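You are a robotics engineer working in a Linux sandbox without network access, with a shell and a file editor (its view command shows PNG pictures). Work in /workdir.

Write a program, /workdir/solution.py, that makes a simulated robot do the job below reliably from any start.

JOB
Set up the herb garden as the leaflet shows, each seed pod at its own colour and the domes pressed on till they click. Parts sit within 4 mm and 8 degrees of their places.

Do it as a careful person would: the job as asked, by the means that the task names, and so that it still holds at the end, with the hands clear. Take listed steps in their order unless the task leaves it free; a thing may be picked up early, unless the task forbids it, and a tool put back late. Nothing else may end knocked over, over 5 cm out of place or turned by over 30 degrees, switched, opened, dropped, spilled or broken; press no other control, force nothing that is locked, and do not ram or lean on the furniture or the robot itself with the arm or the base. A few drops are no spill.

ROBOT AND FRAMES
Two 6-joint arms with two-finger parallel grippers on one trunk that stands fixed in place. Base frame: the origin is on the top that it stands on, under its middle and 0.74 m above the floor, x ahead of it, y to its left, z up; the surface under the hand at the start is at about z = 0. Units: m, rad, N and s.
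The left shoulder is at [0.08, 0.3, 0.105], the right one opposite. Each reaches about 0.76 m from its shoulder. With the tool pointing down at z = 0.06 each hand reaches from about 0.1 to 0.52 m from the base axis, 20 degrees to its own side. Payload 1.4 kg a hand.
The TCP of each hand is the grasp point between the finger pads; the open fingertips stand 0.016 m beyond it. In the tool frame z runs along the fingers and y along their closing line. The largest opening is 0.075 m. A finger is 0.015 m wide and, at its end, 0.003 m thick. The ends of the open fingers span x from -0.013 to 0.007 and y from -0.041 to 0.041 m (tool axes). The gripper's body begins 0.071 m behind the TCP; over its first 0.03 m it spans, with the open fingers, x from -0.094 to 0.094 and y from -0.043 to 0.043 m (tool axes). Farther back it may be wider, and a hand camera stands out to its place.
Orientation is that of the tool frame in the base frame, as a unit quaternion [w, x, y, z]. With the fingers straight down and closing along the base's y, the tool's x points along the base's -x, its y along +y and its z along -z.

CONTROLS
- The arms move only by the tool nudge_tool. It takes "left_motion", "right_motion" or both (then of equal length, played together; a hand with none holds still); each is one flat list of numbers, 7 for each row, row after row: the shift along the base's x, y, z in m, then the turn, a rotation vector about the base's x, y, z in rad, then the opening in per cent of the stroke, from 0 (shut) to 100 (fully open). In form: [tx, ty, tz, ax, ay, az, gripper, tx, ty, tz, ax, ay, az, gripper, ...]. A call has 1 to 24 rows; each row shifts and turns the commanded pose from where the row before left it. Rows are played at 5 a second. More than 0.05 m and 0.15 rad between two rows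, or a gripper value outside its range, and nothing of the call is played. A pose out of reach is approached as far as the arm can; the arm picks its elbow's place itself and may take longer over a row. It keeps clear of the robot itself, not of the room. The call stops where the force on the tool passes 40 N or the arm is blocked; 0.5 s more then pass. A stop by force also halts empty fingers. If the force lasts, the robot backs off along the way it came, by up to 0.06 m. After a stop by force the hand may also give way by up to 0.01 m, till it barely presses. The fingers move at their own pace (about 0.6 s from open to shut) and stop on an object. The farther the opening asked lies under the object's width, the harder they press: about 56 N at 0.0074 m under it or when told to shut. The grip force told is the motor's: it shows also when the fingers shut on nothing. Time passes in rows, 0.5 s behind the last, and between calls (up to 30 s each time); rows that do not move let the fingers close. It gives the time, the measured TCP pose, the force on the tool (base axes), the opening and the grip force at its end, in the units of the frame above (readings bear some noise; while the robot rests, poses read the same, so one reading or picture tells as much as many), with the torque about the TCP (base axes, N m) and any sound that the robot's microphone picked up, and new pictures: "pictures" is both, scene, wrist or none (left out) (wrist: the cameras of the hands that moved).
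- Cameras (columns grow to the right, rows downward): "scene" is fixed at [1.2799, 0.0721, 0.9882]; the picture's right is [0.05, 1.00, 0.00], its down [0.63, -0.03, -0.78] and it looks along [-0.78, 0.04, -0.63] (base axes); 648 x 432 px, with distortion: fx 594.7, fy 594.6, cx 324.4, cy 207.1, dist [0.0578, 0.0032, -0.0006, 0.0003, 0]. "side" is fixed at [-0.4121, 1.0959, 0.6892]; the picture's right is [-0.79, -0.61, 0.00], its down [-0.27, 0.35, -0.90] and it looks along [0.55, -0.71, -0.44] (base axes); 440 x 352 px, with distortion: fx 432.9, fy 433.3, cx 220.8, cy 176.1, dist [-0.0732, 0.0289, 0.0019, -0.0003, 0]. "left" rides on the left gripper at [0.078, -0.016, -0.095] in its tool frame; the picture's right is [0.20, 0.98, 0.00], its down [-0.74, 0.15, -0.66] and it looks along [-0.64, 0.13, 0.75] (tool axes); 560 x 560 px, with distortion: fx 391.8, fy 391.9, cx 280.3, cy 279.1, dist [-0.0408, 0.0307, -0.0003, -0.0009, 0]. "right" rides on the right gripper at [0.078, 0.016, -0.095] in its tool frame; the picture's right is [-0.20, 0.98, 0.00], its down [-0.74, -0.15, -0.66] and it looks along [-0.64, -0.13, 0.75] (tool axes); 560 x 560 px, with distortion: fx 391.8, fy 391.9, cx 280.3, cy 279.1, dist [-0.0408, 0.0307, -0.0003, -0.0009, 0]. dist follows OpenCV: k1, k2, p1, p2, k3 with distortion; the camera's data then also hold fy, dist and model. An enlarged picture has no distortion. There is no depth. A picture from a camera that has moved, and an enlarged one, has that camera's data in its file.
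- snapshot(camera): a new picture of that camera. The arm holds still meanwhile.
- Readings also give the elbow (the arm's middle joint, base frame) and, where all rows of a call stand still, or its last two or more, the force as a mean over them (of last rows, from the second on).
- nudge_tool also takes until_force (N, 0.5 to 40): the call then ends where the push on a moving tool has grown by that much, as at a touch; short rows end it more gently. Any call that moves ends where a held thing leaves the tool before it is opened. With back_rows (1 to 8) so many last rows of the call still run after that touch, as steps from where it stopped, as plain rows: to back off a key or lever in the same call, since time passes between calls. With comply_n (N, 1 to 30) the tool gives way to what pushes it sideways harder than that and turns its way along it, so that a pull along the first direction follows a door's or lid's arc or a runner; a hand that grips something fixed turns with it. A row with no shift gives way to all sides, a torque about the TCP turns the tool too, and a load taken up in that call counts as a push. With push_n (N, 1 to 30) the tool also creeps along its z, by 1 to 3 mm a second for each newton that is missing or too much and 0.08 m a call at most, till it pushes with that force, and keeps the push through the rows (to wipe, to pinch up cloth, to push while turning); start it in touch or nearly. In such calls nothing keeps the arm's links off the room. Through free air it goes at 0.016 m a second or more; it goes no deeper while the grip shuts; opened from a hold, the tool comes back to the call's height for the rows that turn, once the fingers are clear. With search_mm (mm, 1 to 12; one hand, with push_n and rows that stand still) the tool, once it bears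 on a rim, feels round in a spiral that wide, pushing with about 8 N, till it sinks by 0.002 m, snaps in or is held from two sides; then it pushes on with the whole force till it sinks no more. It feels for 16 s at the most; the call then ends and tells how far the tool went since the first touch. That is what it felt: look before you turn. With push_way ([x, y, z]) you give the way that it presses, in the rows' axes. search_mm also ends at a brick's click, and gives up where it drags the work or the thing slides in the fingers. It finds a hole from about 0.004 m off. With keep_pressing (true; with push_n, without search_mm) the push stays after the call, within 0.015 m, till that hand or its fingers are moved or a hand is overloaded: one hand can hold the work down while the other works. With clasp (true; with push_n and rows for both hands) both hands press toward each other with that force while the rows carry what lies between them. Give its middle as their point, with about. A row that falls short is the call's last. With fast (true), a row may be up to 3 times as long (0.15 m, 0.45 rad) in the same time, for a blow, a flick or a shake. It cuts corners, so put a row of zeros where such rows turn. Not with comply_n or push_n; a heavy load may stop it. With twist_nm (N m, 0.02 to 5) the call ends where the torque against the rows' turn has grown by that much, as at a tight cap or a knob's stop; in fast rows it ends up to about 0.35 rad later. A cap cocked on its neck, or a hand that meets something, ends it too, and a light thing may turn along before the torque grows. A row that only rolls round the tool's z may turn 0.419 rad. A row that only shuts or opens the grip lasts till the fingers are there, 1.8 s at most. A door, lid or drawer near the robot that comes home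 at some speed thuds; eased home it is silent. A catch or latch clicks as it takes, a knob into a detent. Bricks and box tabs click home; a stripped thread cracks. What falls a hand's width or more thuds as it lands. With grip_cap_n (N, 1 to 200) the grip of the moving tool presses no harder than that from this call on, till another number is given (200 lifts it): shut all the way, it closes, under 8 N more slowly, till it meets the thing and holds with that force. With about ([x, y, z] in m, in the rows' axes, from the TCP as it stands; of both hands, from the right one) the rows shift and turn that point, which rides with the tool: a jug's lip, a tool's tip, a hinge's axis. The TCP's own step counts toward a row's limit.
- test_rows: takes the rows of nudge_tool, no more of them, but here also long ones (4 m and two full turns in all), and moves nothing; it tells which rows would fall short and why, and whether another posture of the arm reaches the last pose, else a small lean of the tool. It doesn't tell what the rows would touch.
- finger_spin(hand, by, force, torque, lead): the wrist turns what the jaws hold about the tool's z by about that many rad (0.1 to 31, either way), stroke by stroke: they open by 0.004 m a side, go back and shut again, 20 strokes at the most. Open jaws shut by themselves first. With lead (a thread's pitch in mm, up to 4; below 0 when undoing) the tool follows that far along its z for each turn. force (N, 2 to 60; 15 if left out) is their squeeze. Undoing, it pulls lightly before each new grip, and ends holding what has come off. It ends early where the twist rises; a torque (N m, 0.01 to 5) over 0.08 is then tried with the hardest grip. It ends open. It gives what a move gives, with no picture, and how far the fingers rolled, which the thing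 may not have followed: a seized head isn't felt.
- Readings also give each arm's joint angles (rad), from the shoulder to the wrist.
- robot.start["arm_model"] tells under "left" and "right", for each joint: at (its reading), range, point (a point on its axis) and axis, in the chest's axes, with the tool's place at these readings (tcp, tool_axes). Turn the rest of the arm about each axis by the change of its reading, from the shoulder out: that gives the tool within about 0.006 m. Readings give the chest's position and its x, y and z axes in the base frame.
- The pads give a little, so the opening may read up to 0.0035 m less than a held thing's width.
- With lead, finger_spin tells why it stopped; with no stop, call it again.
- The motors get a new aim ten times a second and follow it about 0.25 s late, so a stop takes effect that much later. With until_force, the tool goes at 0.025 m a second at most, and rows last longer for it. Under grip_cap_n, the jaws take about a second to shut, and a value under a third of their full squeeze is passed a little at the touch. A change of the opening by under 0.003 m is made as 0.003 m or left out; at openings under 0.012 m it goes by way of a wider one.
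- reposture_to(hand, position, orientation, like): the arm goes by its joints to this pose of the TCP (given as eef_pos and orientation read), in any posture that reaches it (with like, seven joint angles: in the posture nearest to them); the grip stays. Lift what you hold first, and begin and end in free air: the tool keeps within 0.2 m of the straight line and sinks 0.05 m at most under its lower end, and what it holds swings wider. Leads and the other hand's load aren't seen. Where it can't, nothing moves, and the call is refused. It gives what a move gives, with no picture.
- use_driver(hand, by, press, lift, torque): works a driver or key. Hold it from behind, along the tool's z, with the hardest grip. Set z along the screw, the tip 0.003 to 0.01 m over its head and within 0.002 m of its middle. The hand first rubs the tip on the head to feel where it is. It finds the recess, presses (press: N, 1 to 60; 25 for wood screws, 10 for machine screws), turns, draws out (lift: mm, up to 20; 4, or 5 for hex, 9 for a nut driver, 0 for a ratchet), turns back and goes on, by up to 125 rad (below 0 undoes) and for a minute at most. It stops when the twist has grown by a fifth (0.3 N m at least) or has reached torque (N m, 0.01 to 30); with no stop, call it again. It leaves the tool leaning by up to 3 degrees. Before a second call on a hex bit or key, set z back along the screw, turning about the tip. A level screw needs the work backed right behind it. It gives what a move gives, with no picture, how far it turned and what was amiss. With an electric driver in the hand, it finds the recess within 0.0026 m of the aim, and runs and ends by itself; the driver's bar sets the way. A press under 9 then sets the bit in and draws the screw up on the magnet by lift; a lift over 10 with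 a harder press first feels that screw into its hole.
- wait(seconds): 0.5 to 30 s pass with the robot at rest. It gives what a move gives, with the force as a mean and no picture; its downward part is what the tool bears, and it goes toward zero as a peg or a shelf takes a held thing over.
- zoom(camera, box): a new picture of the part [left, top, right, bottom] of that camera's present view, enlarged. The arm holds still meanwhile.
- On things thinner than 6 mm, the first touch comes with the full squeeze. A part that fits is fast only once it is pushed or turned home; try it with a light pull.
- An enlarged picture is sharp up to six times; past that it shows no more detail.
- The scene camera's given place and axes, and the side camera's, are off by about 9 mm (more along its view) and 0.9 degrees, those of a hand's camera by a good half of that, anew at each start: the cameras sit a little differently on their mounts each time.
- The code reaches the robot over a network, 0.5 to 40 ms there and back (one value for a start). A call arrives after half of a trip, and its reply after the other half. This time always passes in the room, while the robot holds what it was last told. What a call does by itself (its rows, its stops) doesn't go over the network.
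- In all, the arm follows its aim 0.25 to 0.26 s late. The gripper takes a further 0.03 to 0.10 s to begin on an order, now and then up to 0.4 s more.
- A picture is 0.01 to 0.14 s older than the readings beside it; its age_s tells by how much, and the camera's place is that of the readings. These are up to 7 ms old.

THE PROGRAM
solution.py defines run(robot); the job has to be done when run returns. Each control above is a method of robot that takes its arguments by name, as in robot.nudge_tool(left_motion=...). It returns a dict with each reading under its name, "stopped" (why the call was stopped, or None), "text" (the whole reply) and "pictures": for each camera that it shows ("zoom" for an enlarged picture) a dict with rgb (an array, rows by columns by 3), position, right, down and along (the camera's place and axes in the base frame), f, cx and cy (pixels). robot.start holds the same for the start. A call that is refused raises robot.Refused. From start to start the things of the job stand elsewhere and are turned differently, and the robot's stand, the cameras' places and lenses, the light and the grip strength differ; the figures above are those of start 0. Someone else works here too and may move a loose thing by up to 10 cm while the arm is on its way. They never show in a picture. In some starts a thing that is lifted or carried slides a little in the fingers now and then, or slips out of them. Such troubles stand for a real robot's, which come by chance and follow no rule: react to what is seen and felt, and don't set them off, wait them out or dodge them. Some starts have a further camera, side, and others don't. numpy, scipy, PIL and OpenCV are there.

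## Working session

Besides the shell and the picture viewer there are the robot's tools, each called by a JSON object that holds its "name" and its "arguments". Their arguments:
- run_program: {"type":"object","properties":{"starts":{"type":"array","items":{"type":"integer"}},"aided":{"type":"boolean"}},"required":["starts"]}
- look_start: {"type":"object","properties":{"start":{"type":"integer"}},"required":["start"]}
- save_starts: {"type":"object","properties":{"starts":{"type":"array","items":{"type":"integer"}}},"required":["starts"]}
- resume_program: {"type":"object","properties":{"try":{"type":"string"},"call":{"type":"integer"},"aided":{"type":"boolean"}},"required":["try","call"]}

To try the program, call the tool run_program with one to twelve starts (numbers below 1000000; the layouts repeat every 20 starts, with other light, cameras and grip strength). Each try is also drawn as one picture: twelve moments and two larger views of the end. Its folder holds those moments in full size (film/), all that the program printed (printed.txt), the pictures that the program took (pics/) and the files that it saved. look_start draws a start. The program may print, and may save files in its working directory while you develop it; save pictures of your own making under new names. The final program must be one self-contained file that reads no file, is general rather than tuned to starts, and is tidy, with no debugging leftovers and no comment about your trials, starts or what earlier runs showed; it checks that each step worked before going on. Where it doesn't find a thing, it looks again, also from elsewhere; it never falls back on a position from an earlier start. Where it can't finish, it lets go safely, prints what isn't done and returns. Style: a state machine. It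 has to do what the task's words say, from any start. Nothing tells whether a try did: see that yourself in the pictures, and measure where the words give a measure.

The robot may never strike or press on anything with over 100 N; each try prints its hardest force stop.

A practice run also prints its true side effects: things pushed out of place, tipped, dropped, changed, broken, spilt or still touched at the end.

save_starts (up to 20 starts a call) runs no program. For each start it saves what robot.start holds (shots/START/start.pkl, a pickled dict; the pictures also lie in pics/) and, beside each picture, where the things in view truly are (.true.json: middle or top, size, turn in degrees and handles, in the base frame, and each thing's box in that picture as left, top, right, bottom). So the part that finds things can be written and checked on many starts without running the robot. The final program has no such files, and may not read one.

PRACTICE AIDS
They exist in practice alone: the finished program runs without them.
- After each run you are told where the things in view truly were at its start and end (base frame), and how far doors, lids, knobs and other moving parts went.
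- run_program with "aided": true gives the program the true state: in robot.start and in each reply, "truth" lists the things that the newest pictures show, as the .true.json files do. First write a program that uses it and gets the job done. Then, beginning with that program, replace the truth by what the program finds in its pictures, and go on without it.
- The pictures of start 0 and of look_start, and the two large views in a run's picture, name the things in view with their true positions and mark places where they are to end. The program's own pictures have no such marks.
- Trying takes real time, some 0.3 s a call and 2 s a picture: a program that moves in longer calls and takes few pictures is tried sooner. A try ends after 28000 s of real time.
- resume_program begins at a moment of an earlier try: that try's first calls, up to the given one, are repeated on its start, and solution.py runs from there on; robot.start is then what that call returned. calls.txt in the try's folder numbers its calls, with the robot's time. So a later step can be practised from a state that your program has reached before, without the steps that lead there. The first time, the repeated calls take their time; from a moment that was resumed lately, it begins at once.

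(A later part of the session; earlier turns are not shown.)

```bash
cd /workdir && wc -l src/*.py && cat src/a_geometry.py src/b_shapes.py
```

```text
   165 src/a_geometry.py
   349 src/b_shapes.py
   172 src/c_filter.py
   388 src/d_vision.py
   281 src/e_arm.py
   165 src/f_plan.py
   290 src/g_world.py
   514 src/h_job.py
  2324 total
"""Sets up the herb garden as its leaflet shows.

The parts are found and followed by fitting their outlines to the pictures. A Kalman filter keeps
their poses together with the errors of the arms and cameras. A state machine (Job) takes the parts
in the leaflet's order, checks every step in the pictures, and repeats or looks again where needed.
"""
import contextlib
import copy
import functools
import itertools
import math
from dataclasses import dataclass
from enum import Enum, auto

import cv2
import numpy as np
from scipy.optimize import linear_sum_assignment
from scipy.spatial import ConvexHull
from scipy.spatial.transform import Rotation

MM = 0.001
DEG = np.pi / 180
X, Y, Z = np.eye(3)


# ----------------------------------------------------------------------------------------------
# Poses: 4x4 matrices. Twists: a shift and a rotation vector.

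def unit(v):
    v = np.asarray(v, float)
    return v / np.maximum(np.linalg.norm(v, axis=-1, keepdims=True), 1e-12)


def skew(v):
    return np.array([[0, -v[2], v[1]], [v[2], 0, -v[0]], [-v[1], v[0], 0]])


def rot(axis, angle):
    k = skew(axis)
    return np.eye(3) + np.sin(angle) * k + (1 - np.cos(angle)) * k @ k


def rotvec(rotation):
    return Rotation.from_matrix(rotation).as_rotvec()


def pose(position=(0, 0, 0), rotation=np.eye(3)):
    result = np.eye(4)
    result[:3, :3], result[:3, 3] = rotation, position
    return result


def inverse(t):
    return pose(-t[:3, :3].T @ t[:3, 3], t[:3, :3].T)


def apply(t, points):
    return np.asarray(points) @ t[:3, :3].T + t[:3, 3]


def raised(t, height):
    return pose(height * Z) @ t


def heading(t):
    return np.arctan2(t[1, 0] - t[0, 1], t[0, 0] + t[1, 1])


def lean(t):
    return np.arccos(np.clip(t[2, 2], -1, 1))


def screw(turn):
    angle, k = max(np.linalg.norm(turn), 1e-4), skew(turn)
    return np.eye(3) + (1 - np.cos(angle)) / angle ** 2 * k + (angle - np.sin(angle)) / angle ** 3 * k @ k


def exp(twist):
    return pose(screw(twist[3:]) @ twist[:3], Rotation.from_rotvec(twist[3:]).as_matrix())


def log(t):
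    turn = rotvec(t[:3, :3])
    return np.r_[np.linalg.solve(screw(turn), t[:3, 3]), turn]


def adjoint(t):
    result = np.zeros((6, 6))
    result[:3, :3] = result[3:, 3:] = t[:3, :3]
    result[:3, 3:] = skew(t[:3, 3]) @ t[:3, :3]
    return result


def spread(shift_mm, turn_deg):
    """Standard deviations of a twist."""
    return np.r_[np.broadcast_to(shift_mm, 3) * MM, np.broadcast_to(turn_deg, 3) * DEG]


# ----------------------------------------------------------------------------------------------
# Kinematics of an arm, in the frame of its own foot. side is +1 for the left arm, -1 for the right.

SIDES = {"left": 1, "right": -1}
SHOULDER = np.array([0.02, 0, 0.105])
UPPER_ARM, FOREARM, WRIST = 0.264, np.array([0.245, 0, 0.06]), 0.074
TOOL = np.array([0.044, 0, 0.1663])
DOWN = np.diag([-1.0, 1, -1])
JOINTS_LOW = np.array([-2.583, -1.536, 0.49, -1.536, 0.035, -2.059])
JOINTS_HIGH = np.array([3.019, 2.059, 2.52, 1.536, 3.107, 2.059])


def foot(side):
    return pose((0.06, 0.3 * side, 0))


def forward(side, q):
    """The tool's pose, a point on each joint's axis, and the axes."""
    swing = rot(Z, -side * q[0])
    shoulder = swing @ SHOULDER
    elbow = shoulder + swing @ rot(Y, q[1]) @ Z * UPPER_ARM
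    wrist = elbow + swing @ rot(Y, q[1] + q[2] - np.pi / 2) @ FOREARM
    pitch = swing @ rot(Y, q[1] + q[2] + q[3] - np.pi)
    knuckle = wrist - pitch @ Z * WRIST
    tool = pitch @ rot(X, side * (q[4] - np.pi / 2)) @ rot(Z, side * q[5]) @ DOWN
    points = np.array([np.zeros(3), shoulder, elbow, wrist, knuckle, knuckle])
    axes = np.array([-side * Z, swing @ Y, swing @ Y, swing @ Y, side * pitch @ X, -side * tool @ Z])
    return pose(knuckle + tool @ TOOL, tool), points, axes


def joint_twists(side, q):
    _, points, axes = forward(side, q)
    return np.hstack([np.cross(points, axes), axes]).T


def tool_slopes(side, q):
    """How the tool's position changes with each joint."""
    return (adjoint(pose(-forward(side, q)[0][:3, 3])) @ joint_twists(side, q))[:3]


def backward(side, tool):
    """The joint angles for a pose of the tool, or None if it is too far."""
    knuckle = tool[:3, 3] - tool[:3, :3] @ TOOL
    swing = np.arctan2(knuckle[1], knuckle[0])
    m = rot(Z, -swing) @ tool[:3, :3] @ DOWN
    pitch = np.arctan2(m[0, 2], m[2, 2])
    out = np.hypot(*knuckle[:2]) - SHOULDER[0] + WRIST * np.sin(pitch)
    up = knuckle[2] - SHOULDER[2] + WRIST * np.cos(pitch)
    a, b, d = UPPER_ARM, np.linalg.norm(FOREARM), np.hypot(out, up)
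    if not 0.05 < d < a + b:
        return None
    shoulder = np.arctan2(out, up) - np.arccos((a * a + d * d - b * b) / (2 * a * d))
    elbow = np.pi - np.arccos((a * a + b * b - d * d) / (2 * a * b)) + np.arctan2(FOREARM[2], FOREARM[0])
    return np.array([-side * swing, shoulder, elbow, pitch + np.pi - shoulder - elbow,
                     np.pi / 2 - side * np.arcsin(m[1, 2]), side * np.arctan2(m[1, 0], m[1, 1])])


def margin(q):
    """How far the joints stay from their limits."""
    return -1.0 if q is None else min((q - JOINTS_LOW).min(), (JOINTS_HIGH - q).min())


def pointing(azimuth, tilt):
    """The tool's rotation with the fingers tilted from straight down toward an azimuth."""
    return rot(Z, azimuth) @ rot(Y, -tilt) @ DOWN


# ----------------------------------------------------------------------------------------------
# Shapes, in millimetres: x runs from front to back, y along the garden, z up from the underside.

POD_COLOURS = ("green", "purple", "yellow", "pink")
POT_HOLES = [(-16, y) for y in (96, 32, -32, -96)]
GAUGE_HOLE, CRADLE, SOCKET = (31, -85), (28.5, 64.2), (71.6, 0)
LABEL_X = -46.6
TRAY_DEPTH = 12 * MM


class Shape:
    """The edges that pictures show of a thing, spots of known colour, and convex solids."""

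    def __init__(self, clear=False):
        self.clear = clear
        self.edges = np.zeros((0, 15))    # centre, tangent, both faces' normals, rounding, two weights
        self.flanks = np.zeros((0, 8))    # axis x, y, radius, z, normal r, z, side, weight
        self.spots = np.zeros((0, 6))     # point, normal
        self.colours = []
        self.solids = []                  # each a list of planes
        self.strain = np.eye(3)           # of the outline, under a grip

    def edge(self, points, tangents, a, b, rounding, weight, crease):
        """weight counts where the edge is an outline, crease times as much where both faces show."""
        count = len(points)
        tangents, a, b = (np.broadcast_to(v, (count, 3)) for v in (tangents, a, b))
        centres = points - rounding * (a + b) / (1 + a[0] @ b[0])
        extras = np.tile([rounding * MM, weight, weight * crease], (count, 1))
        self.edges = np.vstack([self.edges, np.hstack([centres * MM, tangents, a, b, extras])])

    def line(self, p, q, count, a=Z, b=None, rounding=0.0, weight=1.0, crease=1.0):
        p, q = np.array(p, float), np.array(q, float)
        points = p + (q - p) * (np.arange(count)[:, None] + 0.5) / count
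        self.edge(points, unit(q - p), unit(a), unit(a if b is None else b), rounding, weight, crease)

    def frame(self, corners, counts, normal=Z, weight=1.0):
        for p, q, count in zip(corners, corners[1:] + corners[:1], counts * 2):
            self.line(p, q, count, normal, weight=weight)

    def rectangle(self, at, half, z, counts, weight=1.0):
        signs = ((1, 1), (-1, 1), (-1, -1), (1, -1))
        self.frame([(at[0] + i * half[0], at[1] + j * half[1], z) for i, j in signs], counts, Z, weight)

    def ring(self, radius, z, count, at=(0, 0), a=(0, 1), b=None, weight=1.0, crease=1.0, rounding=0.0):
        """a and b are the faces' normals as (outward, upward)."""
        angles = np.arange(count) * 2 * np.pi / count
        out = np.column_stack([np.cos(angles), np.sin(angles), np.zeros(count)])
        a, b = (out * n[0] + Z * n[1] for n in (unit(a), unit(a if b is None else b)))
        self.edge(out * radius + [*at, z], np.cross(Z, out), a, b, rounding, weight, crease)

    def spot(self, colour, points, normal=Z):
        points = np.array(points, float)
        self.spots = np.vstack([self.spots, np.hstack([points * MM, np.broadcast_to(normal, points.shape)])])
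        self.colours += [colour] * len(points)

    def band(self, colour, radius, z, at=(0, 0), on_top=False):
        out = np.array([rot(Z, k * np.pi / 3) @ X for k in range(6)])
        self.spot(colour, out * radius + [*at, z], Z if on_top else out)

    def solid(self, points):
        planes = ConvexHull(np.array(points, float) * MM).equations
        self.solids.append(np.unique(planes.round(7), axis=0))

    def block(self, low, high):
        self.solid(list(itertools.product(*zip(low, high))))

    def cone(self, r0, z0, r1, z1, at=(0, 0)):
        self.solid([rot(Z, k * np.pi / 6) @ X * r + [*at, z] for k in range(12) for r, z in ((r0, z0), (r1, z1))])

    def box(self, low, high, counts, rounding=0.0, corner=None, crease=0.5, foot=True, hollow=False):
        """A box with its edges; corner is the rounding of the upright ones."""
        ends, corner = np.array([low, high], float), rounding if corner is None else corner
        if not hollow:
            self.block(*(ends + 0.3 * np.array([[1], [-1]]) * [max(rounding, corner), max(rounding, corner), rounding]))
        for i, u, v in itertools.product(range(3), (0, 1), (0, 1)):
            j, k = (i + 1) % 3, (i + 2) % 3
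            p, inset = np.zeros(3), rounding if i == 2 else corner
            p[i], p[j], p[k] = ends[0, i] + inset, ends[u, j], ends[v, k]
            q = p.copy()
            q[i] = ends[1, i] - inset
            if counts[i] and (i == 2 or foot or p[2] > low[2]):
                self.line(p, q, counts[i], np.eye(3)[j] * (2 * u - 1), np.eye(3)[k] * (2 * v - 1),
                          corner if i == 2 else rounding, crease=crease)

    def lathe(self, profile, count, at=(0, 0)):
        """A round thing from rows of radius, height and the weight of the ring there."""
        profile = np.array(profile, float)
        steps = np.diff(profile[:, :2], axis=0)
        normals = unit(steps[:, ::-1] * [1, -1])
        for (r, z, weight), a, b in zip(profile[1:-1], normals, normals[1:]):
            if weight:
                self.ring(r, z, count, at, a, b, weight)
        for start, step, normal in zip(profile, steps, normals):
            samples = round(np.linalg.norm(step) / 5) if normal[0] > 0.2 else 0
            for k, side in itertools.product(range(samples), (1, -1)):
                place = np.r_[at, start[:2] + step * (k + 0.5) / samples] * MM
                self.flanks = np.vstack([self.flanks, [*place, *normal, side, 1.0]])

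    def outline(self, eye):
        """Points, tangents and weights of the edges as seen from an eye, or from each of many."""
        eye = eye[..., None, :]
        centre, tangent, a, b = (self.edges[:, k:k + 3] for k in (0, 3, 6, 9))
        sight, between = unit(eye - centre), unit(a + b)
        sees_a, sees_b = (sight * a).sum(-1) > 0.03, (sight * b).sum(-1) > 0.03
        grazing = unit(np.cross(tangent, sight))
        grazing *= np.sign((grazing * between).sum(-1, keepdims=True))
        points = centre + self.edges[:, 12:13] * np.where((sees_a & sees_b)[..., None], between, grazing)
        weights = np.where(sees_a & sees_b, self.edges[:, 14], (sees_a | sees_b) * self.edges[:, 13])
        x, y, r, z, out, up, side, weight = self.flanks.T
        dx, dy = eye[..., 0] - x, eye[..., 1] - y
        cosine = (r - up * (eye[..., 2] - z) / out) / np.maximum(np.hypot(dx, dy), 1e-9)
        angle = np.arctan2(dy, dx) + side * np.arccos(np.clip(cosine, -1, 1))
        c, s, zero = np.cos(angle), np.sin(angle), 0 * angle
        return (np.concatenate([points, np.stack([x + r * c, y + r * s, z + zero], -1)], -2) @ self.strain,
                np.concatenate([tangent + 0 * points, np.stack([-up * c, -up * s, out + zero], -1)], -2),
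                np.concatenate([weights, weight * (np.abs(cosine) < 1)], -1))

    def facing(self, eye):
        return (unit(eye[..., None, :] - self.spots[:, :3]) * self.spots[:, 3:]).sum(-1) > 0.3

    def thinned(self, count):
        """The same shape with about so many of its edge points."""
        every = max(1, round((len(self.edges) + len(self.flanks)) / count))
        result = copy.copy(self)
        result.edges, result.flanks = self.edges[::every], self.flanks[::1 if every < 3 else 3]
        return result

    def squashed(self, axis, share):
        """The same shape, narrower by a share along a level axis."""
        result = copy.copy(self)
        result.strain = np.eye(3) - share * np.outer(axis, axis)
        return result

    def points(self):
        return self.outline(X + Y)[0]

    def extent(self):
        """The middle of the shape and the radius that holds it."""
        points = self.points()
        middle = (points.min(0) + points.max(0)) / 2
        return middle, np.linalg.norm(points - middle, axis=1).max()


def tank_shape():
    s = Shape()
    w, length, rim = 57.5, 133.2, 76
    s.box((-w, -length, 0), (w, length, rim), (14, 30, 8), corner=7, crease=0, hollow=True)
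    for g in (1, -1):
        s.block((g * w, -length + 3, 0), (g * (w - 3), length - 3, rim))
        s.block((-w + 3, g * length, 0), (w - 3, g * (length - 3), rim))
        s.line((g * (w - 2.9), 8 - length, rim), (g * (w - 2.9), length - 8, rim), 20, Z, -g * X, crease=0)
        s.line((8 - w, g * (length - 2.9), rim), (w - 8, g * (length - 2.9), rim), 10, Z, -g * Y, crease=0)
        s.spot("white", [(g * w, y, z) for y in (-110, 110) for z in (20, 58)], g * X)
        s.spot("white", [(x, g * length, z) for x in (-35, 35) for z in (20, 58)], g * Y)
        s.spot("white", [(g * (w - 3), y, 60) for y in (-110, 110)], -g * X)
        s.spot("not white", [(g * (w + 22), y, 0) for y in (-110, -60, 60, 110)], unit(g * X + 0.4 * Z))
        s.spot("not white", [(x, g * (length + 22), 0) for x in (-35, 35)], unit(g * Y + 0.4 * Z))
    low, high = (SOCKET[0] - 14.1, -20.2, 0), (SOCKET[0] + 14.1, 20.2, 105)
    s.box(low, high, (6, 8, 14), 1, 3, crease=0.2)
    s.rectangle(SOCKET, (8.7, 13.7), 105, (5, 7))
    s.spot("white", [(high[0], 0, z) for z in (30, 60, 90)], X)
    s.spot("white", [(low[0], y, 92) for y in (-10, 10)], -X)
    s.frame([(-w, 54.8, 27.5), (-w, -54.8, 27.5), (-w, -54.8, 50.9), (-w, 54.8, 50.9)], (14, 4), -X)
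    s.spot("black", [(-w, y, 44) for y in (-48, -17, 17, 48)], -X)
    s.rectangle(CRADLE, (19, 25), 15, (6, 8), 0.4)
    return s


def deck_shape():
    s = Shape()
    s.box((-53, -128.5, 0), (53, 128.5, 5), (12, 26, 0), corner=2)
    for x, y in POT_HOLES:
        s.ring(17.7, 5, 20, (x, y))
        s.rectangle((LABEL_X, y), (4.8, 18.2), 5, (2, 6))
        s.spot("label", [(LABEL_X, y + d, 5) for d in (-10, 0, 10)])
        s.spot("slate", [(44, y, 5), (10, y + 16, 5)])
    s.ring(8.1, 5, 12, GAUGE_HOLE)
    s.box((18.1, -21.6, 5), (27.9, 21.6, 28), (1, 6, 4), 2, crease=0.3, foot=False)
    return s


def lamp_shape():
    s = Shape()
    s.box((-13.1, -18.2, 0), (13.1, 18.2, 34), (6, 8, 6), 0.5, 3, crease=0.3)
    s.box((-64, -14.2, 0), (-13, 14.2, 16.5), (10, 0, 0), 2.7, crease=0.2)
    s.box((-111.9, -118, 0), (-63.6, 118, 18.2), (8, 32, 2), 4.5, 3, crease=0)
    for side, k in itertools.product((1, -1), range(8)):
        s.rectangle((-87.65, 1 + side * (32.1 + 8 * k)), (12.65, 1), 18.2, (2, 1), 0.5)
    s.spot("white", [(x, y, 18.2) for x in (-105, -70) for y in (-108, -65, -20, 20, 65, 108)])
    s.spot("white", [(-55, 0, 16.5), (-40, 0, 16.5), (-25, 0, 16.5), (0, 10, 34), (0, -10, 34)])
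    s.spot("not white", [(x, y, 0) for x in (-140, -38) for y in (-100, -50, 50, 100)])
    return s


def pump_shape():
    s = Shape()
    s.box((-15, -20, 0), (15, 20, 27.5), (7, 9, 6), 1)
    s.lathe([(0, 27.5, 0), (5.9, 27.5, 1), (5.9, 54, 1), (0, 54, 0)], 12)
    s.cone(5.9, 27.5, 5.9, 54)
    s.band("blue", 5.9, 44)
    s.band("blue", 2.5, 54, on_top=True)
    s.spot("black", [(x, y, 27.5) for x in (-10, 10) for y in (-15, 15)])
    for g in (1, -1):
        s.spot("black", [(g * 15, y, 6) for y in (-14, 14)], g * X)
        s.spot("black", [(x, g * 20, 12) for x in (-9, 9)], g * Y)
    return s


def gauge_shape():
    s = Shape()
    s.lathe([(0, 0, 0), (7.8, 0, 1), (7.8, 50.2, 0), (12.4, 50.2, 1), (12.4, 65.9, 0), (10.2, 69, 1), (0, 69, 0)], 20)
    s.cone(7.8, 0, 7.8, 50.2)
    s.cone(12.4, 50.2, 12.4, 67)
    for z in (55, 61):
        s.band("blue", 12.4, z)
    s.band("blue", 7, 69, on_top=True)
    return s


def pot_shape():
    s = Shape()
    s.lathe([(0, 0, 0), (11.7, 0, 1), (17.2, 42.5, 0), (23.8, 42.5, 1), (23.8, 44, 0.5), (21, 44, 0.4),
             (21, 57.1, 0.6), (20.1, 58, 0), (15, 58, 0.5), (12.9, 56, 0.7), (12.9, 50, 0)], 28)
    s.cone(11.7, 0, 17.2, 42.5)
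    s.cone(23.8, 42.2, 23.8, 44)
    s.cone(21, 44, 21, 56)
    s.band("black", 18, 58, on_top=True)
    for z in (47, 51, 55):
        s.band("black", 21, z)
    return s


def pod_shape(colour):
    s = Shape()
    s.lathe([(0, 0, 0), (8.5, 0, 1), (12.6, 45.5, 1), (12.6, 64, 1), (0, 64, 0)], 22)
    s.ring(4.5, 64, 10)
    s.cone(8.5, 0, 12.6, 45.5)
    s.cone(12.6, 45.5, 12.6, 64)
    for z in (56.5, 60.5):
        s.band(colour, 12.6, z)
    s.band(colour, 8.5, 64, on_top=True)
    return s


def dome_shape():
    s = Shape(clear=True)
    s.lathe([(0, 3, 0), (24.05, 3, 0), (24.05, 28, 0), (21.25, 36.6, 0), (11.6, 41.9, 0), (0, 42.5, 0)], 32)
    s.ring(21.25, 36.6, 24, a=(8.6, 2.8), b=(5.3, 9.65), crease=0)
    for (radius, out), (z, up) in itertools.product(((24.53, 1), (21.35, -1)), ((0, -1), (3.1, 1))):
        s.ring(radius, z, 32, a=(0, up), b=(out, 0), crease=0, rounding=0.8)
    s.cone(24, 0, 24, 27)
    s.cone(24, 27, 17, 41)
    return s


def post_shape():
    s = Shape()
    s.box((-7, -12, 0), (7, 12, 145), (6, 10, 14), 1, crease=0.8)
    return s


def gripper_shape(width):
    """The fingers as their own camera sees them, and the solids of the hand, in tool axes."""
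    s = Shape()
    for g in (1, -1):
        def at(x, y, z):
            return np.array([x, g * (width / MM / 2 + y), z])
        tip, tip_out, knee = at(5.95, 0, 16.9), at(5.95, 3.25, 16.9), at(-7.4, 0, 14.3)
        far, near, bend, root = at(-72, 3.3, -60), at(7.2, 2.3, -40), at(6.85, 7.5, -11.4), at(7, 22.9, -48.9)
        s.line(knee, far, 24, -g * Y, (-0.8, 0, 0.6))
        s.line(tip, near, 16, -g * Y, (1, 0, 0.1), crease=0.3)
        s.line(tip_out, bend, 10, (1, 0, 0.1))
        s.line(bend, root, 20, (1, 0, 0.1))
        s.line(tip, tip_out, 3, (1, 0, 0.1), weight=2)
        s.line(tip + (knee - tip) * 0.4, knee, 5, -g * Y, (-0.6, 0, 0.8))
        s.solid([tip, tip_out, knee, knee + g * 3 * Y, bend, at(7, 0, -11), at(-30, 1, -11), at(-30, 7.5, -11)])
        s.solid([bend, at(7, 0, -11), at(-30, 1, -11), at(-30, 7.5, -11), far, root, at(7, 2, -60), at(-72, 30, -60)])
    s.block((-90, -width / MM / 2 - 40, -90), (14, width / MM / 2 + 40, -50))
    s.block((-85, -40, -260), (-5, 40, -90))
    return s


@dataclass
class Grip:
    point: tuple                                  # of the part: between the pads, level with the fingertips
    width: float
    azimuths: tuple = tuple(range(0, 360, 15))    # in the part's frame, toward which the fingers may tilt


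@dataclass
class Kind:
    """What there is to know about a kind of part, in millimetres, degrees and newtons."""
    shape: Shape
    convincing: float         # the share of its outline that a good fit bears out, at the least
    grips: tuple = ()
    squeeze: float = 0.0
    depth: float = 0.0        # how far it sinks into its seat
    hover: float = 0.0        # how high over its seat it arrives
    push: float = 0.0
    top: tuple = ()           # where a fingertip may press it home
    snug: float = 0.0         # from this height over its seat only the fingertip takes it home
    tumbles: tuple = ()       # rotation vectors of the attitudes in which it may lie after a fall
    headings: float = 0.0     # the turn after which it looks the same again; 0 for a round thing
    hides_seat: bool = False  # from the camera of the hand that holds it
    gives: bool = False       # whether the grip squashes it
    clicks: bool = False
    count: int = 1
    large: bool = False
    flat: bool = False        # whether it waits on a flat top rather than in a hole

    def turnable(self, turn):
        """Whether it fits its seat just as well when turned by this much."""
        return not self.headings or turn == 0

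    def doubt(self, held, on_table):
        """How far it may have slid or been shifted and still be followed."""
        if self.large:
            return spread((5, 5, 3 if held else 1), (0.3, 0.3, 3) if on_table else 3)
        return spread((2, 2, 3.5) if held else (4, 4, 1.5), np.array([1, 1, bool(self.headings) or 0.02]) * (7 if held else 5))

    def rests(self):
        """Its poses when it has tumbled, with its middle over the origin of a level top."""
        turned = [exp(np.r_[0, 0, 0, tumble] * DEG) @ pose(-self.shape.extent()[0]) for tumble in self.tumbles]
        return [raised(turn, -apply(turn, self.shape.points())[:, 2].min()) for turn in turned]


KINDS = {
    **{colour + " pod": Kind(pod_shape(colour), 0.55, (Grip((0, 0, 56), 25.2),), squeeze=7, depth=48, hover=65, push=4,
                             top=(0, 0, 64), tumbles=((0, 85, 0),)) for colour in POD_COLOURS},
    "gauge": Kind(gauge_shape(), 0.5, (Grip((0, 0, 55), 24.8),), squeeze=10, depth=50.2, hover=68, push=6,
                  top=(0, 0, 69), tumbles=((0, 85, 0),)),
    "pump": Kind(pump_shape(), 0.5, (Grip((0, 0, 36), 11.8),), squeeze=20, depth=8.5, hover=85, push=8,
                 top=(0, 0, 54), tumbles=((0, 90, 0), (90, 0, 0)), headings=np.pi, flat=True),
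    "pot": Kind(pot_shape(), 0.42, (Grip((0, 0, 48.5), 42),), squeeze=7, depth=42.5, hover=60, push=4,
                top=(-18, 0, 58), tumbles=((0, 74, 0), (0, 180, 0)), count=4),
    "tank": Kind(tank_shape(), 0.5, headings=2 * np.pi, large=True, flat=True),
    "deck": Kind(deck_shape(), 0.5, (Grip((23, 0, 9.5), 9.8, (90, 270)),), squeeze=40, depth=9, hover=48, push=8,
                 top=(5, 0, 5), headings=2 * np.pi, large=True, flat=True),
    "lamp": Kind(lamp_shape(), 0.5, (Grip((-45, 0, 3.5), 28.8, (0, 180)),), squeeze=40, depth=29, hover=48, push=6,
                 top=(0, 0, 34), snug=14, headings=2 * np.pi, hides_seat=True, large=True, flat=True),
    "dome": Kind(dome_shape(), 0.7, (Grip((0, 0, 11), 48),), squeeze=9, depth=12, hover=40, push=4,
                 top=(0, 0, 42), tumbles=((0, 180, 0), (0, 90, 0)), snug=7.5, gives=True, clicks=True, count=4, flat=True),
    "post": Kind(post_shape(), 0.5, tuple(Grip((0, 0, height), width, azimuths) for height in (58, 77)
                                          for width, azimuths in ((24, (0, 180)), (14, (90, 270)))),
                 squeeze=25, depth=40, hover=58, push=10, top=(0, 0, 145), tumbles=((0, 90, 0), (90, 0, 0)),
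                 headings=np.pi),
}
```

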